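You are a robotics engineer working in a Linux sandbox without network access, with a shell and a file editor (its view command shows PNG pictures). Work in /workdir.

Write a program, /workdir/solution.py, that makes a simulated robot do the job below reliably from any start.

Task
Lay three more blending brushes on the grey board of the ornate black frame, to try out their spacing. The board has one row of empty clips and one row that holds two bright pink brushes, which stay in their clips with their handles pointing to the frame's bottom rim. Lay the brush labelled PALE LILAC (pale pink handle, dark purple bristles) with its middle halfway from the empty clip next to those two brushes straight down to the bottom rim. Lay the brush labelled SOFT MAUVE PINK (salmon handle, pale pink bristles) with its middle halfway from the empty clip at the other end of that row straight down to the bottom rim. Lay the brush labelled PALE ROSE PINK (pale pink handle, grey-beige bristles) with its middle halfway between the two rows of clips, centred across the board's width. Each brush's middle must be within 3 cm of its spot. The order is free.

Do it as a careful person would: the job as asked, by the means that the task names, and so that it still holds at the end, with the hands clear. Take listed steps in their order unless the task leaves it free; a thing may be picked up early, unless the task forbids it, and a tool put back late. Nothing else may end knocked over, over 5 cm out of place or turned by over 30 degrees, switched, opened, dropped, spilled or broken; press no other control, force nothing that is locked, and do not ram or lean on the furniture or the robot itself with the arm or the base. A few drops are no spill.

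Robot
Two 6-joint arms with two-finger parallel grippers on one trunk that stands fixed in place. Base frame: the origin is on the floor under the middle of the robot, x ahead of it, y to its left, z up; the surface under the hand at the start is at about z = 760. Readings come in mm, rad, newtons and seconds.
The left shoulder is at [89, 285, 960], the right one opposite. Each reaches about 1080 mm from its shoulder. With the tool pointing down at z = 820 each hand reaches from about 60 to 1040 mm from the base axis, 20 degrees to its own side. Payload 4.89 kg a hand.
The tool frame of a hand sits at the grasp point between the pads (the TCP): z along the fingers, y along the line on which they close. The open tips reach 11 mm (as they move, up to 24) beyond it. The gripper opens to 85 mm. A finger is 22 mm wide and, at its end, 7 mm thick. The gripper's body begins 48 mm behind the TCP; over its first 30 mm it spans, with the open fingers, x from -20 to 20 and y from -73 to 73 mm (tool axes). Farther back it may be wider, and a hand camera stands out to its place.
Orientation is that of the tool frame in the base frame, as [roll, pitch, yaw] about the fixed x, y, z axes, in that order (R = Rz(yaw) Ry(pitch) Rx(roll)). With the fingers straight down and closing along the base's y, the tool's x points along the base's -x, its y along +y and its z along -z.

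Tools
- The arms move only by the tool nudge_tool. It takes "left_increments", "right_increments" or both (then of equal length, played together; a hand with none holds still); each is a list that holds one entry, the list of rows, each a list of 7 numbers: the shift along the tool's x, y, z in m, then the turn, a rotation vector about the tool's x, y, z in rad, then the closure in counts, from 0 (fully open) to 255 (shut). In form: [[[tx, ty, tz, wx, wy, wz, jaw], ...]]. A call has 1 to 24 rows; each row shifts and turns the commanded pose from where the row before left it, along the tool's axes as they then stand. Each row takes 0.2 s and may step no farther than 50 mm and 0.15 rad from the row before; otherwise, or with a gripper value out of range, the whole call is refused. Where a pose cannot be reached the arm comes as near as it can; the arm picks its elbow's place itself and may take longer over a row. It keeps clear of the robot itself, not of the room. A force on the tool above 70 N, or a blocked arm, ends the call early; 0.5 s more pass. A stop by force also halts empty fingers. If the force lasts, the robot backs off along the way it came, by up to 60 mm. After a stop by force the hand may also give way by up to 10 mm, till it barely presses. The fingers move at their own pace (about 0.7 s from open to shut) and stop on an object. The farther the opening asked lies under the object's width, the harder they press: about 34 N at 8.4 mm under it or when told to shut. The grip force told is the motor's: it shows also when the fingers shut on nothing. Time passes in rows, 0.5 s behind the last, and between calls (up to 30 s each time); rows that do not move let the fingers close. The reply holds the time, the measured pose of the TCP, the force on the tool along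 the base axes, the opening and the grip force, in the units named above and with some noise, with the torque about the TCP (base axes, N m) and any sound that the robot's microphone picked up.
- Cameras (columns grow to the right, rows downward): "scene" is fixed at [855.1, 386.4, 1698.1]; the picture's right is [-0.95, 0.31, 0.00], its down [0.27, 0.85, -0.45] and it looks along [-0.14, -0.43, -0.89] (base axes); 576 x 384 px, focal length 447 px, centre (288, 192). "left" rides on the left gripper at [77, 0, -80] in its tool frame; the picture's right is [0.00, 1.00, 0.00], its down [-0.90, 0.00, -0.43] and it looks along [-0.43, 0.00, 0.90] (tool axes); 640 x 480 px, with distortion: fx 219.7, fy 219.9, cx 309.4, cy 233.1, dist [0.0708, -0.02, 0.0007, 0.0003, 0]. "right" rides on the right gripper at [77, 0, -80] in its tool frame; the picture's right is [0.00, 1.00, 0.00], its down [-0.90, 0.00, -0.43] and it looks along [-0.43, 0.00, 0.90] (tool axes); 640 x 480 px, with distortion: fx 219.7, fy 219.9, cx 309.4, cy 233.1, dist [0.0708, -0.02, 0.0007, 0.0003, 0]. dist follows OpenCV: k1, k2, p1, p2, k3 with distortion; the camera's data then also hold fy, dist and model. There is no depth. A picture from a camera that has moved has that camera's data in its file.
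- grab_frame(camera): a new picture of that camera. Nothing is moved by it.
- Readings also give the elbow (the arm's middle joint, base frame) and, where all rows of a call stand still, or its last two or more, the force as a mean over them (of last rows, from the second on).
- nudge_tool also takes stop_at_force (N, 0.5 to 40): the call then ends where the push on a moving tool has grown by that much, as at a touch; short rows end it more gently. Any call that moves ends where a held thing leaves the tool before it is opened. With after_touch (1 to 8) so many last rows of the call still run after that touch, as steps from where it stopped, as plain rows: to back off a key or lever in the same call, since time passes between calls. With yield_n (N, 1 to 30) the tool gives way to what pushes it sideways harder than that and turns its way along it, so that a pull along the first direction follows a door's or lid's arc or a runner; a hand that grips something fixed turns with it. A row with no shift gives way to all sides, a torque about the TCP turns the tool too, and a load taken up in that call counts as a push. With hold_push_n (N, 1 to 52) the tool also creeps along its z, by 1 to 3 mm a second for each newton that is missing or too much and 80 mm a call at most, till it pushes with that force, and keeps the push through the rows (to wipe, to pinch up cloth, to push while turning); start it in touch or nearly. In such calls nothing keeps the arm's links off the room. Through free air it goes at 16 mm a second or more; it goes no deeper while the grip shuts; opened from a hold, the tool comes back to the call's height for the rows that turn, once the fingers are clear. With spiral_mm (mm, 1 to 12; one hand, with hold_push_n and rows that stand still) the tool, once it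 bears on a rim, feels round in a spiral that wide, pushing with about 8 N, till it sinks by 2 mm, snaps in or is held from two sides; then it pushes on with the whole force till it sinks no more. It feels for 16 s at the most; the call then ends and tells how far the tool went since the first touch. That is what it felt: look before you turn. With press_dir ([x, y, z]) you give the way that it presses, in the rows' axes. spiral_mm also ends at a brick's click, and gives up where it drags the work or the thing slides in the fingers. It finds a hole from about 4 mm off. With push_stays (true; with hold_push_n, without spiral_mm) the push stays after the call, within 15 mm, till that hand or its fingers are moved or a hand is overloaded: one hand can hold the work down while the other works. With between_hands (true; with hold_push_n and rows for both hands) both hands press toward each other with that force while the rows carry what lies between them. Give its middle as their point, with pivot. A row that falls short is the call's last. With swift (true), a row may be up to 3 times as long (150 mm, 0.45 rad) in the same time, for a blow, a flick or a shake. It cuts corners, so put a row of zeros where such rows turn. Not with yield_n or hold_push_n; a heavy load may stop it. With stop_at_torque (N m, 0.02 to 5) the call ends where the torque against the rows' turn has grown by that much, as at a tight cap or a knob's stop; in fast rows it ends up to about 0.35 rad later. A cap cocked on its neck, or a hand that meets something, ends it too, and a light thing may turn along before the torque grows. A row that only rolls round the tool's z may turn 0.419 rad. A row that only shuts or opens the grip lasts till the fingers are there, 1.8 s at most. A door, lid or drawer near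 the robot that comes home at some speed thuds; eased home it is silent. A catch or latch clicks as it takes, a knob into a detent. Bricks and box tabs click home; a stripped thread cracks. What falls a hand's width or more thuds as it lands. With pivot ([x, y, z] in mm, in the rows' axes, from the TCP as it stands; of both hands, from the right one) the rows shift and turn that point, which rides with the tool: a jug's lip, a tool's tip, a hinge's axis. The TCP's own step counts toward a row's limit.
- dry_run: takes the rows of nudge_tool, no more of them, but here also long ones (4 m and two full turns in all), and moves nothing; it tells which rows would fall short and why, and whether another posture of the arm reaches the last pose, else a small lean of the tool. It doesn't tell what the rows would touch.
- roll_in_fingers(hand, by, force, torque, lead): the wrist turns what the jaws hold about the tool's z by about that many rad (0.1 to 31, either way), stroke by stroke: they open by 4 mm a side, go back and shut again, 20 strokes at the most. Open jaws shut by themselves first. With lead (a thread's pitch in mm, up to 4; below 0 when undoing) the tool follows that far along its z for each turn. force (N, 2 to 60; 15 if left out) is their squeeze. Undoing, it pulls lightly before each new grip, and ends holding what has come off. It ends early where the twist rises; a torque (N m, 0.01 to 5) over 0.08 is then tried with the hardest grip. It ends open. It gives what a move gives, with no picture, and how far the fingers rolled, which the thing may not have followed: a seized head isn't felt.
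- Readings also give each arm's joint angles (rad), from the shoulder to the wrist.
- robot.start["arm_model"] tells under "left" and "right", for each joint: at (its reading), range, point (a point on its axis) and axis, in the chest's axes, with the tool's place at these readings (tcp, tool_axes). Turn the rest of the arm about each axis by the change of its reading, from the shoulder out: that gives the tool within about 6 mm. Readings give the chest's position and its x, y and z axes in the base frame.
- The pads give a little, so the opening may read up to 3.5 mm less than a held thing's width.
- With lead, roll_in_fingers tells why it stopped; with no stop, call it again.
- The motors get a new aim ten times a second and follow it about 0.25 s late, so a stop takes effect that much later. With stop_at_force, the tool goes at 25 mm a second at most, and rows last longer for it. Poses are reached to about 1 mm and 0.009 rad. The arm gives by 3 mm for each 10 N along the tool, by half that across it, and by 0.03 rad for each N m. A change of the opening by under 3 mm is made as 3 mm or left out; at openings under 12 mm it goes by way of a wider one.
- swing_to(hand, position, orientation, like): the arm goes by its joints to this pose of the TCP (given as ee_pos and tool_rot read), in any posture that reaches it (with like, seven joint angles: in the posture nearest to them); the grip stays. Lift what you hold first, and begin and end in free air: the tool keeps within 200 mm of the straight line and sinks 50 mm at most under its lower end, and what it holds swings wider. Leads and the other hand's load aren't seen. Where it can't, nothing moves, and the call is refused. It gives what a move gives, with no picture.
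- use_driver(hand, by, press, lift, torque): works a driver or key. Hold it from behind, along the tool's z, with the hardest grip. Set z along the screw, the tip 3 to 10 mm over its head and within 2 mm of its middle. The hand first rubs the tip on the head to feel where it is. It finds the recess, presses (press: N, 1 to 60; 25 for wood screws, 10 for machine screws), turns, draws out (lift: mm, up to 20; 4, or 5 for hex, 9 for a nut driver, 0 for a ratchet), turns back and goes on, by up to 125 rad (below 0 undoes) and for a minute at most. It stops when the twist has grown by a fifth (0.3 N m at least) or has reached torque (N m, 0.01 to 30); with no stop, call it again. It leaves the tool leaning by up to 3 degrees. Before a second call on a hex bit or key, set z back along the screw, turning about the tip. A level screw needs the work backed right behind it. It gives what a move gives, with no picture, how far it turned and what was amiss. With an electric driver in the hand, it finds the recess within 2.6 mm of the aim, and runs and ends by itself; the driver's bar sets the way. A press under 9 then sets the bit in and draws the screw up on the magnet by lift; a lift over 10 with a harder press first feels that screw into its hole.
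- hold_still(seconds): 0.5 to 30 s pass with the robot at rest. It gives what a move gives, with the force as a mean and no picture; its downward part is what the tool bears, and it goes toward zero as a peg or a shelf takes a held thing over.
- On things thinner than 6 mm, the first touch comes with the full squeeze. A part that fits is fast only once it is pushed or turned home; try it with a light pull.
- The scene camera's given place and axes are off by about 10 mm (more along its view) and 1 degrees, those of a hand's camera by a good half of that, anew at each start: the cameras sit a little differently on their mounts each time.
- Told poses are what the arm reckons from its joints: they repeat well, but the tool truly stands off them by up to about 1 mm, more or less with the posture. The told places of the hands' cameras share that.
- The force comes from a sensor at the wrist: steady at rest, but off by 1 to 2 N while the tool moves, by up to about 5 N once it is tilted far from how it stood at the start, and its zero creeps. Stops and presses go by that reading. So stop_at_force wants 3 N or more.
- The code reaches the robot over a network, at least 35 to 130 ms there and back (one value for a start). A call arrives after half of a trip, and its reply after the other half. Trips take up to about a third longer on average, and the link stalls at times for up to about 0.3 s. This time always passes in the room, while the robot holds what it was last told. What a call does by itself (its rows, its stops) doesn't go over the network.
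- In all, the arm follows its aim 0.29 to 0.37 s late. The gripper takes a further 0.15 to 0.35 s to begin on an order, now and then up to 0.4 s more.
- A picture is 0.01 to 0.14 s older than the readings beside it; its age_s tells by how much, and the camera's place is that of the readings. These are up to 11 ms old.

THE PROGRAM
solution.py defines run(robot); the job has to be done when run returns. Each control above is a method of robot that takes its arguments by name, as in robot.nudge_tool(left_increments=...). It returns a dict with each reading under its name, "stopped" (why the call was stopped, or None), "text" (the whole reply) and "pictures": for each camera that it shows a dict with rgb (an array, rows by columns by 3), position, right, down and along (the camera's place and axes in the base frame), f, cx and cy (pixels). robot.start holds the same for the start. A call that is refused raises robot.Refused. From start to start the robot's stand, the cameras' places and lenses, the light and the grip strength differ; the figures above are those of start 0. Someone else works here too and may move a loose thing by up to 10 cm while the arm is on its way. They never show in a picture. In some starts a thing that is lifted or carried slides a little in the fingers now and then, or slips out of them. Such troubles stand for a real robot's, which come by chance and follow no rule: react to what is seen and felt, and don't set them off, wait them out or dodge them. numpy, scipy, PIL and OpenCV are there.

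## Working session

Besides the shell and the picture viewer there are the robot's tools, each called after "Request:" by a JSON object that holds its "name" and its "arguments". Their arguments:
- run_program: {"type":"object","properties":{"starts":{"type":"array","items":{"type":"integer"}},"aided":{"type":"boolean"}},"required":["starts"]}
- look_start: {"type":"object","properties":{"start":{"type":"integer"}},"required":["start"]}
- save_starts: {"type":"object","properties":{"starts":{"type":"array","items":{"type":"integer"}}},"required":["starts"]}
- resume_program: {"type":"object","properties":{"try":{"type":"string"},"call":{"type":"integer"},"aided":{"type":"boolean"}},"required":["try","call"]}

Start 0 reads:
time_s: 0.0
left_ee_pos: [676.4, 413.9, 1054.2]
left_tool_rot: [-3.142, 0.0, -3.141]
left_wrist_force: [0.0, 0.0, 0.0]
left_wrist_torque: [0.0, 0.0, 0.0]
left_opening: 85.2
left_grasp_force: 0.1
left_joint angles: [-0.209, 0.278, 0.0, 1.48, 1.758, 1.571, -0.209]
left_elbow: [175.0, 436.8, 1369.0]
right_ee_pos: [633.2, -175.3, 1031.2]
right_tool_rot: [-3.141, 0.0, 3.14]
right_wrist_force: [0.0, 0.0, 0.0]
right_wrist_torque: [0.0, 0.0, 0.0]
right_opening: 85.2
right_grasp_force: 0.1
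right_joint angles: [0.187, 0.305, 0.0, 1.503, 1.808, 1.571, 0.187]
right_elbow: [183.9, -389.1, 1365.0]
chest position: [0.1, -0.1, 959.9]
chest axes: [[1.0, -0.0002, 0.0], [0.0002, 1.0, 0.0], [0.0, 0.0, 1.0]]
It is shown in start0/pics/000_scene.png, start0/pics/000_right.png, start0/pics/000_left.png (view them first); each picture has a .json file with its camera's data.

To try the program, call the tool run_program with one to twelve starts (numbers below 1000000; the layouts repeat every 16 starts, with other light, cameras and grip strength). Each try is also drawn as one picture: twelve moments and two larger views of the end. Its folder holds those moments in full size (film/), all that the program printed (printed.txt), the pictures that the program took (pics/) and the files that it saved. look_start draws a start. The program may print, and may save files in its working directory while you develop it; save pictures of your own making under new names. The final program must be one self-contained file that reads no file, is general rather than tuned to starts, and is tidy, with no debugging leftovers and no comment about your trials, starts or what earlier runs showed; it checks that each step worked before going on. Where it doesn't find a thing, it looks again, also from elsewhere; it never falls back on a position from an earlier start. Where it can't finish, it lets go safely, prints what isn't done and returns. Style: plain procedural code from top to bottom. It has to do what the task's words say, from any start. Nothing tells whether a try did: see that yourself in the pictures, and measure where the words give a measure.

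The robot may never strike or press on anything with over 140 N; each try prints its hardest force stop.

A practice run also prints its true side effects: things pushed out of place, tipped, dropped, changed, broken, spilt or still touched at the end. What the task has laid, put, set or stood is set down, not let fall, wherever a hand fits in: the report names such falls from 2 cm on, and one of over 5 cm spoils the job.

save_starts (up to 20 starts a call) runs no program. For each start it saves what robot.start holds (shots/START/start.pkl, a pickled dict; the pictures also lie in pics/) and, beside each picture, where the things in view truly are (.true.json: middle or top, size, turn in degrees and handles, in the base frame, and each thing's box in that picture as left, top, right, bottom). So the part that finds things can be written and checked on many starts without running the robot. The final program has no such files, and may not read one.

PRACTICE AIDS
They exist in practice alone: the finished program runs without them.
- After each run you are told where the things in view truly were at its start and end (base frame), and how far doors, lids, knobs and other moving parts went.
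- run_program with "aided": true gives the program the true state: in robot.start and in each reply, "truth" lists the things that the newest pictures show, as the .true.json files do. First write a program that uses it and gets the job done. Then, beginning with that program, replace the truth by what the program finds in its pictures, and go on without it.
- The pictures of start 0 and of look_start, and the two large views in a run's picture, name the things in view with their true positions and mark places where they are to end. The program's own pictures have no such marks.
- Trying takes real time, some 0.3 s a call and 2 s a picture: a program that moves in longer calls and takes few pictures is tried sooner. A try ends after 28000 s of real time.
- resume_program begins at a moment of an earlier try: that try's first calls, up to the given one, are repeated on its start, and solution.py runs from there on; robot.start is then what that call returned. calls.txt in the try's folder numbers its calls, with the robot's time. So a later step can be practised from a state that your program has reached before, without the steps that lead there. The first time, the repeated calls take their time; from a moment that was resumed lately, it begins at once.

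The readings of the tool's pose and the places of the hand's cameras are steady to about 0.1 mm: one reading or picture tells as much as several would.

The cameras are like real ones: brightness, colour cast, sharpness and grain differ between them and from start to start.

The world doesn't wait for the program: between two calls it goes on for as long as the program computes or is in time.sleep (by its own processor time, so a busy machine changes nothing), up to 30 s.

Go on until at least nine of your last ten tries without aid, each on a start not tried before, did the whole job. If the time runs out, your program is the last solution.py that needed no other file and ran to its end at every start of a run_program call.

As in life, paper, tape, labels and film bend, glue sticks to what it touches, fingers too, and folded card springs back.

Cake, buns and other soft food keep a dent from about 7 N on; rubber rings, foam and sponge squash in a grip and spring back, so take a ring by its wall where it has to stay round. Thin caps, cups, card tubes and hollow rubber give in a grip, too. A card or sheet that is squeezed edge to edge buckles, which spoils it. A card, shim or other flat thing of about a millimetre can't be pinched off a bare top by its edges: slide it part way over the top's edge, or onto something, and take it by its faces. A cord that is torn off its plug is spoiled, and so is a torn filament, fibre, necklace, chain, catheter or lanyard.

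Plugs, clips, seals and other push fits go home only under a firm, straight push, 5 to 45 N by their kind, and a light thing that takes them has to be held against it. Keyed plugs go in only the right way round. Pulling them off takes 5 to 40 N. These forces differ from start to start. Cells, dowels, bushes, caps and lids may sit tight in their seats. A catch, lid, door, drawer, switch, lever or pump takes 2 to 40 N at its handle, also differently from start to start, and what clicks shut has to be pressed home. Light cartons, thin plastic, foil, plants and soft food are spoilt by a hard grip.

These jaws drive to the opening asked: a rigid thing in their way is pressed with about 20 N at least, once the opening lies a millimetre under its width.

```bash
cd /workdir; ls -laR . | head -50; cat start0/pics/*.json
```

```text
.:
total 16
drwxr-xr-x  4 agent agent 4096 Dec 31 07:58 .
drwxr-xr-x 22 root  root  4096 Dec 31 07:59 ..
drwxr-xr-x  2 agent agent 4096 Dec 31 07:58 pics
drwxr-xr-x  3 agent agent 4096 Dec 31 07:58 start0

./pics:
total 8
drwxr-xr-x 2 agent agent 4096 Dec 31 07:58 .
drwxr-xr-x 4 agent agent 4096 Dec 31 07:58 ..

./start0:
total 12
drwxr-xr-x 3 agent agent 4096 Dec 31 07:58 .
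drwxr-xr-x 4 agent agent 4096 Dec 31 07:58 ..
drwxr-xr-x 2 agent agent 4096 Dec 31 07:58 pics

./start0/pics:
total 1232
drwxr-xr-x 2 agent agent   4096 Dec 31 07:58 .
drwxr-xr-x 3 agent agent   4096 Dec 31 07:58 ..
-rw-r--r-- 1 agent agent    271 Jan  1  1970 000_left.json
-rw-r--r-- 1 agent agent 456308 Jan  1  1970 000_left.png
-rw-r--r-- 1 agent agent    272 Jan  1  1970 000_right.json
-rw-r--r-- 1 agent agent 407163 Jan  1  1970 000_right.png
-rw-r--r-- 1 agent agent    196 Jan  1  1970 000_scene.json
-rw-r--r-- 1 agent agent 370625 Jan  1  1970 000_scene.png
{"position": [599.6, 414.6, 1134.0], "right": [-0.0001, 1.0, -0.0008], "down": [0.9025, 0.0004, 0.4307], "along": [0.4307, -0.0007, -0.9025], "f": 219.7, "cx": 309.4, "cy": 233.1, "fy": 219.9, "dist": [0.0708, -0.02, 0.0007, 0.0003, 0], "model": "radial", "age_s": 0.046}{"position": [556.1, -175.2, 1111.3], "right": [0.0003, 1.0, -0.0005], "down": [0.9025, -0.0001, 0.4307], "along": [0.4307, -0.0006, -0.9025], "f": 219.7, "cx": 309.4, "cy": 233.1, "fy": 219.9, "dist": [0.0708, -0.02, 0.0007, 0.0003, 0], "model": "radial", "age_s": 0.048}{"position": [855.1, 386.4, 1698.1], "right": [-0.9516, 0.3072, 0.0], "down": [0.2745, 0.8504, -0.4488], "along": [-0.1379, -0.4271, -0.8936], "f": 447.3, "cx": 288.0, "cy": 192.0, "age_s": 0.107}
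```

View /workdir/start0/pics/000_scene.png

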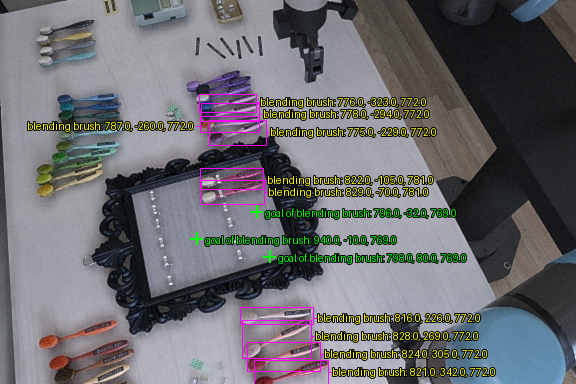

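View /workdir/start0/pics/000_right.png

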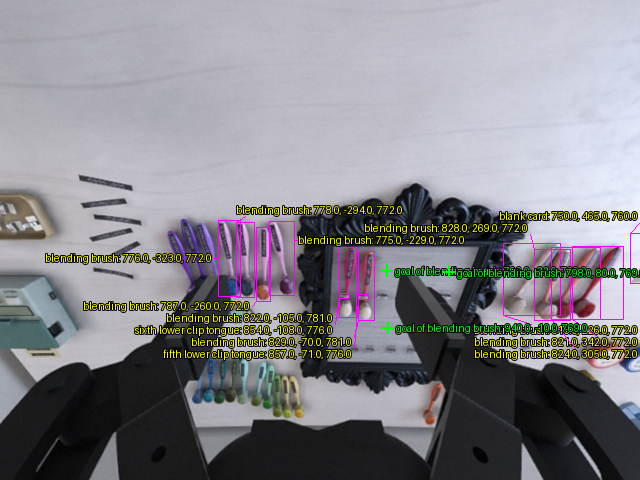

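View /workdir/start0/pics/000_left.png

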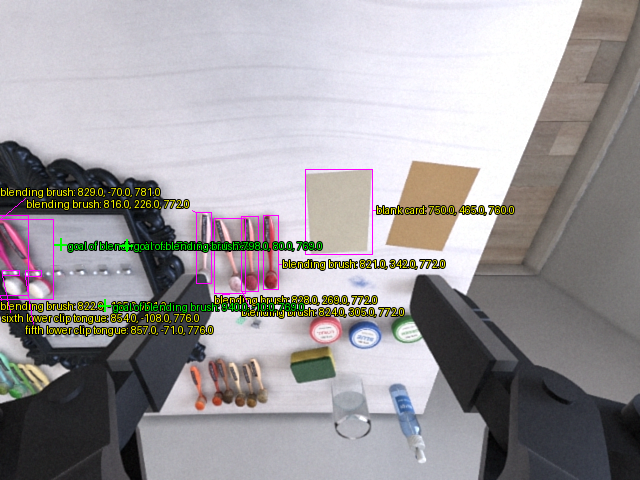

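Request:
{"name": "save_starts", "arguments": {"starts": [0,1,2,3,4,5,6,7,8,9,10,11,12,13,14,15]}}

```text
shots/0: start.pkl, pics/000_scene.true.json, pics/000_right.true.json, pics/000_left.true.json
shots/1: start.pkl, pics/000_scene.true.json, pics/000_right.true.json, pics/000_left.true.json
shots/2: start.pkl, pics/000_scene.true.json, pics/000_right.true.json, pics/000_left.true.json
shots/3: start.pkl, pics/000_scene.true.json, pics/000_right.true.json, pics/000_left.true.json
shots/4: start.pkl, pics/000_scene.true.json, pics/000_right.true.json, pics/000_left.true.json
shots/5: start.pkl, pics/000_scene.true.json, pics/000_right.true.json, pics/000_left.true.json
shots/6: start.pkl, pics/000_scene.true.json, pics/000_right.true.json, pics/000_left.true.json
shots/7: start.pkl, pics/000_scene.true.json, pics/000_right.true.json, pics/000_left.true.json
shots/8: start.pkl, pics/000_scene.true.json, pics/000_right.true.json, pics/000_left.true.json
shots/9: start.pkl, pics/000_scene.true.json, pics/000_right.true.json, pics/000_left.true.json
shots/10: start.pkl, pics/000_scene.true.json, pics/000_right.true.json, pics/000_left.true.json
shots/11: start.pkl, pics/000_scene.true.json, pics/000_right.true.json, pics/000_left.true.json
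shots/12: start.pkl, pics/000_scene.true.json, pics/000_right.true.json, pics/000_left.true.json
shots/13: start.pkl, pics/000_scene.true.json, pics/000_right.true.json, pics/000_left.true.json
shots/14: start.pkl, pics/000_scene.true.json, pics/000_right.true.json, pics/000_left.true.json
shots/15: start.pkl, pics/000_scene.true.json, pics/000_right.true.json, pics/000_left.true.json
```

```bash
cd /workdir; ls -la shots/0 shots/0/pics; for c in scene right left; do cat shots/0/pics/000_$c.true.json; echo; done; python3 -c "
import pickle
d=pickle.load(open('shots/0/start.pkl','rb'))
for k,v in d.items():
    if k!='pictures': print(k,repr(v))
for k,v in d['pictures'].items():
    print(k,{a:(b if a!='rgb' else (b.shape,b.dtype)) for a,b in v.items()})
"; nproc; free -g; python3 -V; pip list 2>/dev/null; fc-list | head
```

```text
shots/0:
total 2468
drwxr-xr-x  3 agent agent    4096 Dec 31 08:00 .
drwxr-xr-x 18 agent agent    4096 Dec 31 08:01 ..
drwxr-xr-x  2 agent agent    4096 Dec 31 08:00 pics
-rw-r--r--  1 agent agent 2511615 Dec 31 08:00 start.pkl

shots/0/pics:
total 1240
drwxr-xr-x 2 agent agent   4096 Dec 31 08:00 .
drwxr-xr-x 3 agent agent   4096 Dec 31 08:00 ..
-rw-r--r-- 1 agent agent    271 Jan  1  1970 000_left.json
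-rw-r--r-- 1 agent agent 466622 Jan  1  1970 000_left.png
-rw-r--r-- 1 agent agent   2531 Jan  1  1970 000_left.true.json
-rw-r--r-- 1 agent agent    272 Jan  1  1970 000_right.json
-rw-r--r-- 1 agent agent 400541 Jan  1  1970 000_right.png
-rw-r--r-- 1 agent agent   2655 Jan  1  1970 000_right.true.json
-rw-r--r-- 1 agent agent    196 Jan  1  1970 000_scene.json
-rw-r--r-- 1 agent agent 365998 Jan  1  1970 000_scene.png
-rw-r--r-- 1 agent agent   2567 Jan  1  1970 000_scene.true.json
{"time_s": 0.0, "things": [{"name": "blending brush", "centre": [775.0, -229.0, 772.0], "size": [149.0, 25.0, 24.0], "yaw": 9.0, "tilt": 0, "foot_top_z": [760.0, 783.0], "box": [209, 120, 266, 145]}, {"name": "fourth lower clip space", "top": [796.0, -32.0, 769.0], "size": [32.0, 88.0], "yaw": -90.0}, {"name": "blending brush", "centre": [816.0, 226.0, 772.0], "size": [149.0, 23.0, 24.0], "yaw": -11.0, "tilt": 0, "foot_top_z": [760.0, 783.0], "box": [240, 307, 313, 324]}, {"name": "board middle", "top": [945.0, -10.0, 769.0], "size": [230.0, 80.0], "yaw": -90.0}, {"name": "blending brush", "centre": [828.0, 269.0, 772.0], "size": [149.0, 25.0, 24.0], "yaw": 8.0, "tilt": 0, "foot_top_z": [760.0, 783.0], "box": [242, 320, 311, 358]}, {"name": "lower board space", "top": [795.0, 30.0, 769.0], "size": [150.0, 70.0], "yaw": -90.0}, {"name": "blank card", "centre": [750.0, 465.0, 760.0], "size": [105.0, 148.0, 0.0], "yaw": -86.0, "tilt": 0, "foot_top_z": [760.0, 760.0]}, {"name": "blending brush", "centre": [787.0, -260.0, 772.0], "size": [149.0, 25.0, 24.0], "yaw": -5.0, "tilt": 0, "foot_top_z": [760.0, 783.0], "box": [200, 116, 259, 132]}, {"name": "blending brush", "centre": [778.0, -294.0, 772.0], "size": [149.0, 24.0, 24.0], "yaw": -1.0, "tilt": 0, "foot_top_z": [760.0, 783.0], "box": [201,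 103, 259, 121]}, {"name": "blending brush", "centre": [822.0, -105.0, 781.0], "size": [149.0, 23.0, 24.0], "yaw": -1.0, "tilt": 0, "foot_top_z": [769.0, 793.0], "box": [200, 168, 263, 189]}, {"name": "blending brush", "centre": [821.0, 342.0, 772.0], "size": [149.0, 24.0, 24.0], "yaw": -1.0, "tilt": 0, "foot_top_z": [760.0, 783.0], "box": [254, 360, 328, 384]}, {"name": "blending brush", "centre": [776.0, -323.0, 772.0], "size": [149.0, 26.0, 24.0], "yaw": 1.0, "tilt": 0, "foot_top_z": [760.0, 783.0], "box": [199, 94, 256, 112]}, {"name": "sixth lower clip tongue", "centre": [854.0, -108.0, 776.0], "moves": "turns", "axis": [-1.0, 0.02, 0.0], "pivot": [854.0, -101.0, 771.0], "now": -0.0, "shut_open": [0.0, 28.0]}, {"name": "blending brush", "centre": [824.0, 305.0, 772.0], "size": [149.0, 24.0, 24.0], "yaw": -1.0, "tilt": 0, "foot_top_z": [760.0, 783.0], "box": [247, 342, 320, 371]}, {"name": "blending brush", "centre": [829.0, -70.0, 781.0], "size": [149.0, 23.0, 24.0], "yaw": 2.0, "tilt": 0, "foot_top_z": [769.0, 793.0], "box": [201, 180, 264, 204]}, {"name": "fifth lower clip tongue", "centre": [857.0, -71.0, 776.0], "moves": "turns", "axis": [-1.0, -0.03, 0.0], "pivot": [856.0, -65.0, 771.0], "now": -0.0, "shut_open": [0.0, 28.0]}]}
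{"time_s": 0.0, "things": [{"name": "blending brush", "centre": [775.0, -229.0, 772.0], "size": [149.0, 25.0, 24.0], "yaw": 9.0, "tilt": 0, "foot_top_z": [760.0, 783.0], "box": [269, 221, 294, 295]}, {"name": "fourth lower clip space", "top": [796.0, -32.0, 769.0], "size": [32.0, 88.0], "yaw": -90.0}, {"name": "blending brush", "centre": [816.0, 226.0, 772.0], "size": [149.0, 23.0, 24.0], "yaw": -11.0, "tilt": 0, "foot_top_z": [760.0, 783.0], "box": [503, 243, 560, 315]}, {"name": "board middle", "top": [945.0, -10.0, 769.0], "size": [230.0, 80.0], "yaw": -90.0}, {"name": "blending brush", "centre": [828.0, 269.0, 772.0], "size": [149.0, 25.0, 24.0], "yaw": 8.0, "tilt": 0, "foot_top_z": [760.0, 783.0], "box": [534, 249, 570, 320]}, {"name": "lower board space", "top": [795.0, 30.0, 769.0], "size": [150.0, 70.0], "yaw": -90.0}, {"name": "blank card", "centre": [750.0, 465.0, 760.0], "size": [105.0, 148.0, 0.0], "yaw": -86.0, "tilt": 0, "foot_top_z": [760.0, 760.0], "box": [630, 233, 662, 283]}, {"name": "blending brush", "centre": [787.0, -260.0, 772.0], "size": [149.0, 25.0, 24.0], "yaw": -5.0, "tilt": 0, "foot_top_z": [760.0, 783.0], "box": [256, 227, 270, 301]}, {"name": "blending brush", "centre": [778.0, -294.0, 772.0], "size": [149.0, 24.0, 24.0], "yaw": -1.0, "tilt": 0, "foot_top_z": [760.0, 783.0], "box": [236, 222, 254, 297]}, {"name": "blending brush", "centre": [822.0, -105.0, 781.0], "size": [149.0, 23.0, 24.0], "yaw": -1.0, "tilt": 0, "foot_top_z": [769.0, 793.0], "box": [339, 247, 356, 317]}, {"name": "blending brush", "centre": [821.0, 342.0, 772.0], "size": [149.0, 24.0, 24.0], "yaw": -1.0, "tilt": 0, "foot_top_z": [760.0, 783.0], "box": [572, 246, 623, 319]}, {"name": "blending brush", "centre": [776.0, -323.0, 772.0], "size": [149.0, 26.0, 24.0], "yaw":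 1.0, "tilt": 0, "foot_top_z": [760.0, 783.0], "box": [218, 220, 240, 296]}, {"name": "sixth lower clip tongue", "centre": [854.0, -108.0, 776.0], "moves": "turns", "axis": [-1.0, 0.02, 0.0], "pivot": [854.0, -101.0, 771.0], "now": -0.0, "shut_open": [0.0, 28.0], "box": [339, 293, 349, 298]}, {"name": "blending brush", "centre": [824.0, 305.0, 772.0], "size": [149.0, 24.0, 24.0], "yaw": -1.0, "tilt": 0, "foot_top_z": [760.0, 783.0], "box": [551, 247, 600, 319]}, {"name": "blending brush", "centre": [829.0, -70.0, 781.0], "size": [149.0, 23.0, 24.0], "yaw": 2.0, "tilt": 0, "foot_top_z": [769.0, 793.0], "box": [358, 251, 374, 320]}, {"name": "fifth lower clip tongue", "centre": [857.0, -71.0, 776.0], "moves": "turns", "axis": [-1.0, -0.03, 0.0], "pivot": [856.0, -65.0, 771.0], "now": -0.0, "shut_open": [0.0, 28.0], "box": [358, 294, 368, 299]}]}
{"time_s": 0.0, "things": [{"name": "blending brush", "centre": [775.0, -229.0, 772.0], "size": [149.0, 25.0, 24.0], "yaw": 9.0, "tilt": 0, "foot_top_z": [760.0, 783.0]}, {"name": "fourth lower clip space", "top": [796.0, -32.0, 769.0], "size": [32.0, 88.0], "yaw": -90.0}, {"name": "blending brush", "centre": [816.0, 226.0, 772.0], "size": [149.0, 23.0, 24.0], "yaw": -11.0, "tilt": 0, "foot_top_z": [760.0, 783.0], "box": [196, 212, 211, 283]}, {"name": "board middle", "top": [945.0, -10.0, 769.0], "size": [230.0, 80.0], "yaw": -90.0}, {"name": "blending brush", "centre": [828.0, 269.0, 772.0], "size": [149.0, 25.0, 24.0], "yaw": 8.0, "tilt": 0, "foot_top_z": [760.0, 783.0], "box": [214, 218, 245, 293]}, {"name": "lower board space", "top": [795.0, 30.0, 769.0], "size": [150.0, 70.0], "yaw": -90.0}, {"name": "blank card", "centre": [750.0, 465.0, 760.0], "size": [105.0, 148.0, 0.0], "yaw": -86.0, "tilt": 0, "foot_top_z": [760.0, 760.0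], "box": [305, 169, 372, 254]}, {"name": "blending brush", "centre": [787.0, -260.0, 772.0], "size": [149.0, 25.0, 24.0], "yaw": -5.0, "tilt": 0, "foot_top_z": [760.0, 783.0]}, {"name": "blending brush", "centre": [778.0, -294.0, 772.0], "size": [149.0, 24.0, 24.0], "yaw": -1.0, "tilt": 0, "foot_top_z": [760.0, 783.0]}, {"name": "blending brush", "centre": [822.0, -105.0, 781.0], "size": [149.0, 23.0, 24.0], "yaw": -1.0, "tilt": 0, "foot_top_z": [769.0, 793.0], "box": [-25, 215, 28, 295]}, {"name": "blending brush", "centre": [821.0, 342.0, 772.0], "size": [149.0, 24.0, 24.0], "yaw": -1.0, "tilt": 0, "foot_top_z": [760.0, 783.0], "box": [263, 215, 278, 289]}, {"name": "blending brush", "centre": [776.0, -323.0, 772.0], "size": [149.0, 26.0, 24.0], "yaw": 1.0, "tilt": 0, "foot_top_z": [760.0, 783.0]}, {"name": "sixth lower clip tongue", "centre": [854.0, -108.0, 776.0], "moves": "turns", "axis": [-1.0, 0.02, 0.0], "pivot": [854.0, -101.0, 771.0], "now": -0.0, "shut_open": [0.0, 28.0], "box": [2, 270, 19, 275]}, {"name": "blending brush", "centre": [824.0, 305.0, 772.0], "size": [149.0, 24.0, 24.0], "yaw": -1.0, "tilt": 0, "foot_top_z": [760.0, 783.0], "box": [241, 216, 258, 291]}, {"name": "blending brush", "centre": [829.0, -70.0, 781.0], "size": [149.0, 23.0, 24.0], "yaw": 2.0, "tilt": 0, "foot_top_z": [769.0, 793.0], "box": [-3, 219, 53, 299]}, {"name": "fifth lower clip tongue", "centre": [857.0, -71.0, 776.0], "moves": "turns", "axis": [-1.0, -0.03, 0.0], "pivot": [856.0, -65.0, 771.0], "now": -0.0, "shut_open": [0.0, 28.0], "box": [25, 270, 41, 276]}]}
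stopped None
text 'time_s: 0.0\nleft_ee_pos: [676.4, 413.9, 1054.2]\nleft_tool_rot: [-3.142, 0.0, -3.141]\nleft_wrist_force: [0.0, 0.0, 0.0]\nleft_wrist_torque: [0.0, 0.0, 0.0]\nleft_opening: 85.2\nleft_grasp_force: 0.1\nleft_joint angles: [-0.209, 0.278, 0.0, 1.48, 1.758, 1.571, -0.209]\nleft_elbow: [175.0, 436.8, 1369.0]\nright_ee_pos: [633.2, -175.3, 1031.2]\nright_tool_rot: [-3.141, 0.0, 3.14]\nright_wrist_force: [0.0, 0.0, 0.0]\nright_wrist_torque: [0.0, 0.0, 0.0]\nright_opening: 85.2\nright_grasp_force: 0.1\nright_joint angles: [0.187, 0.305, 0.0, 1.503, 1.808, 1.571, 0.187]\nright_elbow: [183.9, -389.1, 1365.0]\nchest position: [0.1, -0.1, 959.9]\nchest axes: [[1.0, -0.0002, 0.0], [0.0002, 1.0, 0.0], [0.0, 0.0, 1.0]]'
time_s 0.0
left_ee_pos [676.4, 413.9, 1054.2]
left_tool_rot [-3.142, 0.0, -3.141]
left_wrist_force [0.0, 0.0, 0.0]
left_wrist_torque [0.0, 0.0, 0.0]
left_opening 85.2
left_grasp_force 0.1
left_joint angles [-0.209, 0.278, 0.0, 1.48, 1.758, 1.571, -0.209]
left_elbow [175.0, 436.8, 1369.0]
right_ee_pos [633.2, -175.3, 1031.2]
right_tool_rot [-3.141, 0.0, 3.14]
right_wrist_force [0.0, 0.0, 0.0]
right_wrist_torque [0.0, 0.0, 0.0]
right_opening 85.2
right_grasp_force 0.1
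right_joint angles [0.187, 0.305, 0.0, 1.503, 1.808, 1.571, 0.187]
right_elbow [183.9, -389.1, 1365.0]
chest position [0.1, -0.1, 959.9]
chest axes [[1.0, -0.0002, 0.0], [0.0002, 1.0, 0.0], [0.0, 0.0, 1.0]]
arm_model {'left': {'at': [-0.20944, 0.27751, 0.0, 1.47969, 1.75737, 1.5708, -0.20979], 'range': [[-2.96706, 2.96706], [-1.65806, 1.95477], [0.0, 0.0], [0.03491, 2.86234], [-1.15192, 4.76475], [-2.96706, 2.96706], [-3.05433, 3.05433]], 'point': [[60.0, 420.0, 0.0], [88.7, 285.0, 0.0], [88.7, 285.0, 0.0], [175.3, 437.3, 408.7], [552.1, 517.4, 336.2], [578.5, 393.2, 336.2], [676.4, 414.0, 236.2]], 'axis': [[0.0, 0.0, -1.0], [-0.2078, 0.9782, 0.0], [0.0, 0.0, 0.0], [-0.2078, 0.9782, 0.0], [0.2078, -0.9782, 0.0], [0.9782, 0.2078, 0.0003], [-0.0003, 0.0, 1.0]], 'slides': [False, False, False, False, False, False, False], 'tcp': [676.4, 414.0, 94.1], 'tool_axes': [[-1.0, 0.0004, -0.0003], [0.0004, 1.0, 0.0], [0.0003, 0.0, -1.0]]}, 'right': {'at': [0.18692, 0.30491, 0.0, 1.50325, 1.80868, 1.57062, 0.18762], 'range': [[-2.96706, 2.96706], [-1.65806, 1.95477], [0.0, 0.0], [0.03491, 2.86234], [-1.15192, 4.76475], [-2.96706, 2.96706], [-3.05433, 3.05433]], 'point': [[60.0, -420.0, 0.0], [34.4, -284.4, 0.0], [34.4, -284.4, 0.0], [184.1, -389.4, 405.4], [558.4, -318.6, 313.2], [534.8, -193.8, 313.2], [633.1, -175.2, 213.2]], 'axis': [[0.0, 0.0, 1.0], [-0.1858, 0.9826, 0.0], [0.0, 0.0, 0.0], [-0.1858, 0.9826, 0.0], [0.1858, -0.9826, 0.0], [-0.9826, -0.1858, -0.0005], [0.0004, 0.0003, -1.0]], 'slides': [False, False, False, False, False, False, False], 'tcp': [633.2, -175.2, 71.2], 'tool_axes': [[-1.0, 0.0007, -0.0004], [0.0007, 1.0, 0.0003], [0.0004, 0.0003, -1.0]]}}
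scene {'position': array([ 855.1,  386.4, 1698.1]), 'right': array([-0.9516,  0.3072,  0.    ]), 'down': array([ 0.2745,  0.8504, -0.4488]), 'along': array([-0.1379, -0.4271, -0.8936]), 'f': 447.3, 'cx': 288.0, 'cy': 192.0, 'age_s': 0.107, 'rgb': ((384, 576, 3), dtype('uint8'))}
right {'position': array([ 556.1, -175.2, 1111.3]), 'right': array([ 3.e-04,  1.e+00, -5.e-04]), 'down': array([ 9.025e-01, -1.000e-04,  4.307e-01]), 'along': array([ 4.307e-01, -6.000e-04, -9.025e-01]), 'f': 219.7, 'cx': 309.4, 'cy': 233.1, 'fy': 219.9, 'dist': array([ 0.0708, -0.02  ,  0.0007,  0.0003,  0.    ]), 'model': 'radial', 'age_s': 0.048, 'rgb': ((480, 640, 3), dtype('uint8'))}
left {'position': array([ 599.6,  414.6, 1134. ]), 'right': array([-1.e-04,  1.e+00, -8.e-04]), 'down': array([9.025e-01, 4.000e-04, 4.307e-01]), 'along': array([ 4.307e-01, -7.000e-04, -9.025e-01]), 'f': 219.7, 'cx': 309.4, 'cy': 233.1, 'fy': 219.9, 'dist': array([ 0.0708, -0.02  ,  0.0007,  0.0003,  0.    ]), 'model': 'radial', 'age_s': 0.046, 'rgb': ((480, 640, 3), dtype('uint8'))}
2
               total        used        free      shared  buff/cache   available
Mem:               3           0           3           0           0           3
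Swap:              0           0           0
Python 3.13.15bash: fc-list: command not found
```

```bash
cd /workdir; mkdir -p dev; python3 -c "
import numpy,scipy,PIL,cv2;print(numpy.__version__,scipy.__version__,PIL.__version__,cv2.__version__)
import pkgutil;print([m.name for m in pkgutil.iter_modules() if 'site-packages' in str(m.module_finder)])"
cat > dev/m1.py <<E
import cv2,numpy as np,pickle
for k in range(4):
    ims=[cv2.resize(cv2.imread(f'shots/{s}/pics/000_scene.png'),None,fx=1.6,fy=1.6,interpolation=cv2.INTER_CUBIC) for s in range(4*k,4*k+4)]
    cv2.imwrite(f'dev/sc{k}.png',np.vstack([np.hstack(ims[:2]),np.hstack(ims[2:])]))
import json
for s in range(16):
    d=pickle.load(open(f'shots/{s}/start.pkl','rb'))
    print('==',s,d['left_ee_pos'],d['right_ee_pos'],d['chest position'],d['pictures']['scene']['position'],d['pictures']['left']['f'],d['pictures']['right']['f'])
    t=json.load(open(f'shots/{s}/pics/000_scene.true.json'))['things']
    for x in t: print('   ',x['name'],x.get('centre',x.get('top')),x.get('yaw'),x.get('size'))
E
python3 dev/m1.py
```

```text
2.3.5 1.16.1 12.3.0 4.12.0
['OpenGL', 'PIL', 'absl', 'etils', 'fsspec', 'glfw', 'importlib_resources', 'mujoco', 'numpy', 'scipy', 'typing_extensions', 'zipp']
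== 0 [676.4, 413.9, 1054.2] [633.2, -175.3, 1031.2] [0.1, -0.1, 959.9] [ 855.1  386.4 1698.1] 219.7 219.7
    blending brush [775.0, -229.0, 772.0] 9.0 [149.0, 25.0, 24.0]
    fourth lower clip space [796.0, -32.0, 769.0] -90.0 [32.0, 88.0]
    blending brush [816.0, 226.0, 772.0] -11.0 [149.0, 23.0, 24.0]
    board middle [945.0, -10.0, 769.0] -90.0 [230.0, 80.0]
    blending brush [828.0, 269.0, 772.0] 8.0 [149.0, 25.0, 24.0]
    lower board space [795.0, 30.0, 769.0] -90.0 [150.0, 70.0]
    blank card [750.0, 465.0, 760.0] -86.0 [105.0, 148.0, 0.0]
    blending brush [787.0, -260.0, 772.0] -5.0 [149.0, 25.0, 24.0]
    blending brush [778.0, -294.0, 772.0] -1.0 [149.0, 24.0, 24.0]
    blending brush [822.0, -105.0, 781.0] -1.0 [149.0, 23.0, 24.0]
    blending brush [821.0, 342.0, 772.0] -1.0 [149.0, 24.0, 24.0]
    blending brush [776.0, -323.0, 772.0] 1.0 [149.0, 26.0, 24.0]
    sixth lower clip tongue [854.0, -108.0, 776.0] None None
    blending brush [824.0, 305.0, 772.0] -1.0 [149.0, 24.0, 24.0]
    blending brush [829.0, -70.0, 781.0] 2.0 [149.0, 23.0, 24.0]
    fifth lower clip tongue [857.0, -71.0, 776.0] None None
== 1 [586.5, 294.0, 1005.8] [576.9, -158.4, 995.5] [0.0, 0.2, 960.1] [ 882.   185.5 1697.8] 219.7 219.7
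    blending brush [825.0, -229.0, 772.0] 9.0 [149.0, 25.0, 24.0]
    fourth lower clip space [846.0, -32.0, 769.0] -90.0 [32.0, 88.0]
    blending brush [866.0, 226.0, 772.0] -11.0 [149.0, 23.0, 24.0]
    board middle [995.0, -10.0, 769.0] -90.0 [230.0, 80.0]
    blending brush [878.0, 269.0, 772.0] 8.0 [149.0, 25.0, 24.0]
    lower board space [845.0, 30.0, 769.0] -90.0 [150.0, 70.0]
    blank card [800.0, 465.0, 760.0] -86.0 [105.0, 148.0, 0.0]
    blending brush [837.0, -260.0, 772.0] -5.0 [149.0, 25.0, 24.0]
    blending brush [828.0, -294.0, 772.0] -1.0 [149.0, 24.0, 24.0]
    blending brush [872.0, -105.0, 781.0] -1.0 [149.0, 23.0, 24.0]
    blending brush [874.0, 305.0, 772.0] -1.0 [149.0, 24.0, 24.0]
    blending brush [826.0, -323.0, 772.0] 1.0 [149.0, 26.0, 24.0]
    blending brush [871.0, 342.0, 772.0] -1.0 [149.0, 24.0, 24.0]
    sixth lower clip tongue [904.0, -108.0, 776.0] None None
    blending brush [879.0, -70.0, 781.0] 2.0 [149.0, 23.0, 24.0]
    blending brush [829.0, -353.0, 772.0] 5.0 [149.0, 23.0, 24.0]
== 2 [669.5, 261.3, 974.6] [643.6, -299.3, 1024.1] [-0.0, -0.1, 959.9] [ 901.5  -52.5 1698. ] 219.7 219.7
    blending brush [775.0, -279.0, 772.0] 9.0 [149.0, 25.0, 24.0]
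    fourth lower clip space [796.0, -82.0, 769.0] -90.0 [32.0, 88.0]
    blending brush [816.0, 176.0, 772.0] -11.0 [149.0, 23.0, 24.0]
    board middle [945.0, -60.0, 769.0] -90.0 [230.0, 80.0]
    blending brush [828.0, 219.0, 772.0] 8.0 [149.0, 25.0, 24.0]
    lower board space [795.0, -20.0, 769.0] -90.0 [150.0, 70.0]
    blending brush [821.0, 292.0, 772.0] -1.0 [149.0, 24.0, 24.0]
    blending brush [824.0, 255.0, 772.0] -1.0 [149.0, 24.0, 24.0]
    blank card [750.0, 415.0, 760.0] -86.0 [105.0, 148.0, 0.0]
    blending brush [778.0, -344.0, 772.0] -1.0 [149.0, 24.0, 24.0]
    blending brush [787.0, -310.0, 772.0] -5.0 [149.0, 25.0, 24.0]
    blending brush [776.0, -373.0, 772.0] 1.0 [149.0, 26.0, 24.0]
    blending brush [779.0, -403.0, 772.0] 5.0 [149.0, 23.0, 24.0]
    blending brush [772.0, -429.0, 772.0] 4.0 [149.0, 26.0, 24.0]
    blending brush [794.0, -453.0, 772.0] 7.0 [149.0, 23.0, 24.0]
    blending brush [822.0, -155.0, 781.0] -1.0 [149.0, 23.0, 24.0]
== 3 [672.5, 321.2, 1043.4] [613.6, -200.4, 975.3] [0.3, 0.1, 959.9] [ 866.5  162.5 1708.4] 219.7 219.7
    blending brush [775.0, -229.0, 772.0] 9.0 [149.0, 25.0, 24.0]
    fourth lower clip space [796.0, -32.0, 769.0] -90.0 [32.0, 88.0]
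    blending brush [816.0, 226.0, 772.0] -11.0 [149.0, 23.0, 24.0]
    board middle [945.0, -10.0, 769.0] -90.0 [230.0, 80.0]
    blending brush [828.0, 269.0, 772.0] 8.0 [149.0, 25.0, 24.0]
    lower board space [795.0, 30.0, 769.0] -90.0 [150.0, 70.0]
    blending brush [787.0, -260.0, 772.0] -5.0 [149.0, 25.0, 24.0]
    blending brush [778.0, -294.0, 772.0] -1.0 [149.0, 24.0, 24.0]
    blending brush [776.0, -323.0, 772.0] 1.0 [149.0, 26.0, 24.0]
    blending brush [779.0, -353.0, 772.0] 5.0 [149.0, 23.0, 24.0]
    blending brush [822.0, -105.0, 781.0] -1.0 [149.0, 23.0, 24.0]
    blending brush [821.0, 342.0, 772.0] -1.0 [149.0, 24.0, 24.0]
    blending brush [824.0, 305.0, 772.0] -1.0 [149.0, 24.0, 24.0]
    blending brush [772.0, -379.0, 772.0] 4.0 [149.0, 26.0, 24.0]
    sixth lower clip tongue [854.0, -108.0, 776.0] None None
    blank card [750.0, 465.0, 760.0] -86.0 [105.0, 148.0, 0.0]
== 4 [691.2, 304.2, 988.5] [672.7, -208.7, 1044.3] [0.0, 0.2, 960.0] [ 925.9  266.1 1673.1] 219.7 219.7
    blending brush [825.0, -229.0, 772.0] 9.0 [149.0, 25.0, 24.0]
    fourth lower clip space [846.0, -32.0, 769.0] -90.0 [32.0, 88.0]
    blending brush [866.0, 226.0, 772.0] -11.0 [149.0, 23.0, 24.0]
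    board middle [995.0, -10.0, 769.0] -90.0 [230.0, 80.0]
    blending brush [878.0, 269.0, 772.0] 8.0 [149.0, 25.0, 24.0]
    lower board space [845.0, 30.0, 769.0] -90.0 [150.0, 70.0]
    blending brush [874.0, 305.0, 772.0] -1.0 [149.0, 24.0, 24.0]
    blending brush [871.0, 342.0, 772.0] -1.0 [149.0, 24.0, 24.0]
    blank card [800.0, 465.0, 760.0] -86.0 [105.0, 148.0, 0.0]
    blending brush [837.0, -260.0, 772.0] -5.0 [149.0, 25.0, 24.0]
    blending brush [828.0, -294.0, 772.0] -1.0 [149.0, 24.0, 24.0]
    blending brush [826.0, -323.0, 772.0] 1.0 [149.0, 26.0, 24.0]
    blending brush [829.0, -353.0, 772.0] 5.0 [149.0, 23.0, 24.0]
    blending brush [872.0, -105.0, 781.0] -1.0 [149.0, 23.0, 24.0]
    blending brush [822.0, -379.0, 772.0] 4.0 [149.0, 26.0, 24.0]
    sixth lower clip tongue [904.0, -108.0, 776.0] None None
== 5 [689.1, 291.0, 1004.3] [534.1, -170.6, 1054.7] [0.1, -0.0, 960.0] [ 902.4  179.7 1683. ] 219.7 219.7
    blending brush [775.0, -279.0, 772.0] 9.0 [149.0, 25.0, 24.0]
    fourth lower clip space [796.0, -82.0, 769.0] -90.0 [32.0, 88.0]
    blending brush [816.0, 176.0, 772.0] -11.0 [149.0, 23.0, 24.0]
    board middle [945.0, -60.0, 769.0] -90.0 [230.0, 80.0]
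    blending brush [828.0, 219.0, 772.0] 8.0 [149.0, 25.0, 24.0]
    lower board space [795.0, -20.0, 769.0] -90.0 [150.0, 70.0]
    blending brush [821.0, 292.0, 772.0] -1.0 [149.0, 24.0, 24.0]
    blank card [750.0, 415.0, 760.0] -86.0 [105.0, 148.0, 0.0]
    blending brush [824.0, 255.0, 772.0] -1.0 [149.0, 24.0, 24.0]
    backing paper [959.0, 259.0, 761.0] None None
    backing paper [957.0, 234.0, 761.0] None None
    blank card [740.0, 565.0, 760.0] -97.0 [105.0, 148.0, 0.0]
    first lower clip tongue [854.0, 34.0, 776.0] None None
    backing paper [982.0, 240.0, 761.0] None None
    loose clip tongue [1003.0, 247.0, 767.0] None None
    backing paper [993.0, 218.0, 760.0] None None
== 6 [532.6, 306.7, 1044.5] [652.8, -159.8, 994.3] [-0.1, -0.1, 960.0] [ 849.4 -241.4 1687.1] 219.7 219.7
    blending brush [775.0, -229.0, 772.0] 9.0 [149.0, 25.0, 24.0]
    fourth lower clip space [796.0, -32.0, 769.0] -90.0 [32.0, 88.0]
    blending brush [816.0, 226.0, 772.0] -11.0 [149.0, 23.0, 24.0]
    board middle [945.0, -10.0, 769.0] -90.0 [230.0, 80.0]
    blending brush [828.0, 269.0, 772.0] 8.0 [149.0, 25.0, 24.0]
    lower board space [795.0, 30.0, 769.0] -90.0 [150.0, 70.0]
    blending brush [822.0, -105.0, 781.0] -1.0 [149.0, 23.0, 24.0]
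    blending brush [787.0, -260.0, 772.0] -5.0 [149.0, 25.0, 24.0]
    blending brush [778.0, -294.0, 772.0] -1.0 [149.0, 24.0, 24.0]
    sixth lower clip tongue [854.0, -108.0, 776.0] None None
    blending brush [829.0, -70.0, 781.0] 2.0 [149.0, 23.0, 24.0]
    fifth lower clip tongue [857.0, -71.0, 776.0] None None
    blending brush [776.0, -323.0, 772.0] 1.0 [149.0, 26.0, 24.0]
    fourth lower clip tongue [856.0, -34.0, 776.0] None None
    blending brush [779.0, -353.0, 772.0] 5.0 [149.0, 23.0, 24.0]
    blending brush [772.0, -379.0, 772.0] 4.0 [149.0, 26.0, 24.0]
== 7 [509.8, 233.3, 1032.3] [405.2, -594.5, 1060.4] [-0.1, -0.0, 960.0] [ 700.  -300.4 1907.7] 219.7 219.7
    blending brush [825.0, -229.0, 772.0] 9.0 [149.0, 25.0, 24.0]
    fourth lower clip space [846.0, -32.0, 769.0] -90.0 [32.0, 88.0]
    blending brush [866.0, 226.0, 772.0] -11.0 [149.0, 23.0, 24.0]
    board middle [995.0, -10.0, 769.0] -90.0 [230.0, 80.0]
    blending brush [878.0, 269.0, 772.0] 8.0 [149.0, 25.0, 24.0]
    lower board space [845.0, 30.0, 769.0] -90.0 [150.0, 70.0]
    label strip [692.0, -487.0, 760.0] None None
    loose clip tongue [730.0, -648.0, 771.0] None None
    adhesive clip [731.0, -648.0, 765.0] -10.0 [16.0, 24.0, 1.0]
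    label strip [724.0, -502.0, 761.0] None None
== 8 [643.9, 315.5, 990.6] [641.1, -249.9, 960.5] [-0.1, 0.1, 959.9] [ 834.1  -97.8 1720.7] 219.7 219.7
    blending brush [775.0, -279.0, 772.0] 9.0 [149.0, 25.0, 24.0]
    fourth lower clip space [796.0, -82.0, 769.0] -90.0 [32.0, 88.0]
    blending brush [816.0, 176.0, 772.0] -11.0 [149.0, 23.0, 24.0]
    board middle [945.0, -60.0, 769.0] -90.0 [230.0, 80.0]
    blending brush [828.0, 219.0, 772.0] 8.0 [149.0, 25.0, 24.0]
    lower board space [795.0, -20.0, 769.0] -90.0 [150.0, 70.0]
    blending brush [787.0, -310.0, 772.0] -5.0 [149.0, 25.0, 24.0]
    blending brush [778.0, -344.0, 772.0] -1.0 [149.0, 24.0, 24.0]
    blank card [750.0, 415.0, 760.0] -86.0 [105.0, 148.0, 0.0]
    blending brush [776.0, -373.0, 772.0] 1.0 [149.0, 26.0, 24.0]
    blending brush [822.0, -155.0, 781.0] -1.0 [149.0, 23.0, 24.0]
    blending brush [779.0, -403.0, 772.0] 5.0 [149.0, 23.0, 24.0]
    sixth lower clip tongue [854.0, -158.0, 776.0] None None
    blending brush [821.0, 292.0, 772.0] -1.0 [149.0, 24.0, 24.0]
    blending brush [772.0, -429.0, 772.0] 4.0 [149.0, 26.0, 24.0]
    blending brush [824.0, 255.0, 772.0] -1.0 [149.0, 24.0, 24.0]
== 9 [593.9, 271.0, 992.6] [616.7, -161.2, 1064.0] [0.0, 0.1, 960.1] [ 963.7  -57.3 1684.9] 219.7 219.7
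    blending brush [775.0, -229.0, 772.0] 9.0 [149.0, 25.0, 24.0]
    fourth lower clip space [796.0, -32.0, 769.0] -90.0 [32.0, 88.0]
    blending brush [816.0, 226.0, 772.0] -11.0 [149.0, 23.0, 24.0]
    board middle [945.0, -10.0, 769.0] -90.0 [230.0, 80.0]
    blending brush [828.0, 269.0, 772.0] 8.0 [149.0, 25.0, 24.0]
    lower board space [795.0, 30.0, 769.0] -90.0 [150.0, 70.0]
    blending brush [824.0, 305.0, 772.0] -1.0 [149.0, 24.0, 24.0]
    blank card [750.0, 465.0, 760.0] -86.0 [105.0, 148.0, 0.0]
    blending brush [821.0, 342.0, 772.0] -1.0 [149.0, 24.0, 24.0]
    blending brush [787.0, -260.0, 772.0] -5.0 [149.0, 25.0, 24.0]
    blending brush [822.0, -105.0, 781.0] -1.0 [149.0, 23.0, 24.0]
    blending brush [778.0, -294.0, 772.0] -1.0 [149.0, 24.0, 24.0]
    sixth lower clip tongue [854.0, -108.0, 776.0] None None
    blending brush [829.0, -70.0, 781.0] 2.0 [149.0, 23.0, 24.0]
    blending brush [776.0, -323.0, 772.0] 1.0 [149.0, 26.0, 24.0]
    fifth lower clip tongue [857.0, -71.0, 776.0] None None
== 10 [678.9, 273.8, 984.9] [611.3, -255.6, 1005.1] [0.1, -0.1, 959.9] [ 828.4  -65.  1708.1] 219.7 219.7
    blending brush [825.0, -229.0, 772.0] 9.0 [149.0, 25.0, 24.0]
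    fourth lower clip space [846.0, -32.0, 769.0] -90.0 [32.0, 88.0]
    blending brush [866.0, 226.0, 772.0] -11.0 [149.0, 23.0, 24.0]
    board middle [995.0, -10.0, 769.0] -90.0 [230.0, 80.0]
    blending brush [878.0, 269.0, 772.0] 8.0 [149.0, 25.0, 24.0]
    lower board space [845.0, 30.0, 769.0] -90.0 [150.0, 70.0]
    blending brush [874.0, 305.0, 772.0] -1.0 [149.0, 24.0, 24.0]
    blending brush [871.0, 342.0, 772.0] -1.0 [149.0, 24.0, 24.0]
    blank card [800.0, 465.0, 760.0] -86.0 [105.0, 148.0, 0.0]
    blending brush [828.0, -294.0, 772.0] -1.0 [149.0, 24.0, 24.0]
    blending brush [826.0, -323.0, 772.0] 1.0 [149.0, 26.0, 24.0]
    blending brush [837.0, -260.0, 772.0] -5.0 [149.0, 25.0, 24.0]
    label strip [692.0, -487.0, 760.0] None None
    blending brush [829.0, -353.0, 772.0] 5.0 [149.0, 23.0, 24.0]
    blending brush [822.0, -379.0, 772.0] 4.0 [149.0, 26.0, 24.0]
    first lower clip tongue [904.0, 84.0, 776.0] None None
== 11 [644.7, 253.8, 961.6] [402.5, -613.2, 995.5] [-0.0, 0.1, 959.9] [ 826.5 -500.7 1820.9] 219.7 219.7
    blending brush [775.0, -279.0, 772.0] 9.0 [149.0, 25.0, 24.0]
    fourth lower clip space [796.0, -82.0, 769.0] -90.0 [32.0, 88.0]
    blending brush [816.0, 176.0, 772.0] -11.0 [149.0, 23.0, 24.0]
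    board middle [945.0, -60.0, 769.0] -90.0 [230.0, 80.0]
    blending brush [828.0, 219.0, 772.0] 8.0 [149.0, 25.0, 24.0]
    lower board space [795.0, -20.0, 769.0] -90.0 [150.0, 70.0]
    blending brush [824.0, 255.0, 772.0] -1.0 [149.0, 24.0, 24.0]
    blending brush [821.0, 292.0, 772.0] -1.0 [149.0, 24.0, 24.0]
    blank card [750.0, 415.0, 760.0] -86.0 [105.0, 148.0, 0.0]
    label strip [642.0, -537.0, 760.0] None None
    first lower clip tongue [854.0, 34.0, 776.0] None None
    label strip [674.0, -552.0, 761.0] None None
    loose clip tongue [680.0, -698.0, 771.0] None None
    adhesive clip [681.0, -698.0, 765.0] -10.0 [16.0, 24.0, 1.0]
    backing paper [957.0, 234.0, 761.0] None None
    backing paper [959.0, 259.0, 761.0] None None
== 12 [616.8, 350.2, 1012.7] [544.0, -135.0, 1039.2] [0.0, -0.0, 960.0] [1012.7 -118.6 1678.6] 219.7 219.7
    blending brush [775.0, -229.0, 772.0] 9.0 [149.0, 25.0, 24.0]
    fourth lower clip space [796.0, -32.0, 769.0] -90.0 [32.0, 88.0]
    blending brush [816.0, 226.0, 772.0] -11.0 [149.0, 23.0, 24.0]
    board middle [945.0, -10.0, 769.0] -90.0 [230.0, 80.0]
    blending brush [828.0, 269.0, 772.0] 8.0 [149.0, 25.0, 24.0]
    lower board space [795.0, 30.0, 769.0] -90.0 [150.0, 70.0]
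    blank card [750.0, 465.0, 760.0] -86.0 [105.0, 148.0, 0.0]
    blending brush [821.0, 342.0, 772.0] -1.0 [149.0, 24.0, 24.0]
    blending brush [824.0, 305.0, 772.0] -1.0 [149.0, 24.0, 24.0]
    blank card [740.0, 615.0, 760.0] -97.0 [105.0, 148.0, 0.0]
    blending brush [822.0, -105.0, 781.0] -1.0 [149.0, 23.0, 24.0]
    blending brush [787.0, -260.0, 772.0] -5.0 [149.0, 25.0, 24.0]
    blending brush [778.0, -294.0, 772.0] -1.0 [149.0, 24.0, 24.0]
    blending brush [829.0, -70.0, 781.0] 2.0 [149.0, 23.0, 24.0]
    sixth lower clip tongue [854.0, -108.0, 776.0] None None
    fifth lower clip tongue [857.0, -71.0, 776.0] None None
== 13 [595.8, 234.7, 1053.9] [619.3, -248.2, 1039.4] [-0.1, 0.1, 960.1] [ 927.5  -14.9 1704.8] 219.7 219.7
    blending brush [825.0, -229.0, 772.0] 9.0 [149.0, 25.0, 24.0]
    fourth lower clip space [846.0, -32.0, 769.0] -90.0 [32.0, 88.0]
    blending brush [866.0, 226.0, 772.0] -11.0 [149.0, 23.0, 24.0]
    board middle [995.0, -10.0, 769.0] -90.0 [230.0, 80.0]
    blending brush [878.0, 269.0, 772.0] 8.0 [149.0, 25.0, 24.0]
    lower board space [845.0, 30.0, 769.0] -90.0 [150.0, 70.0]
    blending brush [828.0, -294.0, 772.0] -1.0 [149.0, 24.0, 24.0]
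    blending brush [837.0, -260.0, 772.0] -5.0 [149.0, 25.0, 24.0]
    blending brush [826.0, -323.0, 772.0] 1.0 [149.0, 26.0, 24.0]
    blending brush [829.0, -353.0, 772.0] 5.0 [149.0, 23.0, 24.0]
    blending brush [822.0, -379.0, 772.0] 4.0 [149.0, 26.0, 24.0]
    label strip [692.0, -487.0, 760.0] None None
    label strip [724.0, -502.0, 761.0] None None
    label strip [752.0, -491.0, 761.0] None None
    blending brush [844.0, -403.0, 772.0] 7.0 [149.0, 23.0, 24.0]
    blending brush [872.0, -105.0, 781.0] -1.0 [149.0, 23.0, 24.0]
== 14 [646.8, 275.8, 998.9] [621.3, -230.6, 1002.7] [-0.0, 0.1, 959.8] [ 900.1  259.9 1655. ] 219.7 219.7
    blending brush [775.0, -279.0, 772.0] 9.0 [149.0, 25.0, 24.0]
    fourth lower clip space [796.0, -82.0, 769.0] -90.0 [32.0, 88.0]
    blending brush [816.0, 176.0, 772.0] -11.0 [149.0, 23.0, 24.0]
    board middle [945.0, -60.0, 769.0] -90.0 [230.0, 80.0]
    blending brush [828.0, 219.0, 772.0] 8.0 [149.0, 25.0, 24.0]
    lower board space [795.0, -20.0, 769.0] -90.0 [150.0, 70.0]
    blank card [750.0, 415.0, 760.0] -86.0 [105.0, 148.0, 0.0]
    blending brush [821.0, 292.0, 772.0] -1.0 [149.0, 24.0, 24.0]
    blending brush [824.0, 255.0, 772.0] -1.0 [149.0, 24.0, 24.0]
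    blending brush [787.0, -310.0, 772.0] -5.0 [149.0, 25.0, 24.0]
    blending brush [778.0, -344.0, 772.0] -1.0 [149.0, 24.0, 24.0]
    blending brush [822.0, -155.0, 781.0] -1.0 [149.0, 23.0, 24.0]
    blending brush [776.0, -373.0, 772.0] 1.0 [149.0, 26.0, 24.0]
    sixth lower clip tongue [854.0, -158.0, 776.0] None None
    blending brush [829.0, -120.0, 781.0] 2.0 [149.0, 23.0, 24.0]
    blending brush [779.0, -403.0, 772.0] 5.0 [149.0, 23.0, 24.0]
== 15 [576.6, 202.3, 1035.3] [643.8, -320.8, 964.6] [-0.0, -0.0, 960.0] [1006.3 -201.2 1640.6] 219.7 219.7
    blending brush [775.0, -279.0, 772.0] 9.0 [149.0, 25.0, 24.0]
    fourth lower clip space [796.0, -82.0, 769.0] -90.0 [32.0, 88.0]
    blending brush [816.0, 176.0, 772.0] -11.0 [149.0, 23.0, 24.0]
    board middle [945.0, -60.0, 769.0] -90.0 [230.0, 80.0]
    blending brush [828.0, 219.0, 772.0] 8.0 [149.0, 25.0, 24.0]
    lower board space [795.0, -20.0, 769.0] -90.0 [150.0, 70.0]
    blending brush [778.0, -344.0, 772.0] -1.0 [149.0, 24.0, 24.0]
    blending brush [776.0, -373.0, 772.0] 1.0 [149.0, 26.0, 24.0]
    blending brush [787.0, -310.0, 772.0] -5.0 [149.0, 25.0, 24.0]
    blending brush [779.0, -403.0, 772.0] 5.0 [149.0, 23.0, 24.0]
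    blending brush [772.0, -429.0, 772.0] 4.0 [149.0, 26.0, 24.0]
    blending brush [794.0, -453.0, 772.0] 7.0 [149.0, 23.0, 24.0]
    label strip [642.0, -537.0, 760.0] None None
    label strip [702.0, -541.0, 761.0] None None
    label strip [674.0, -552.0, 761.0] None None
    blending brush [822.0, -155.0, 781.0] -1.0 [149.0, 23.0, 24.0]
```

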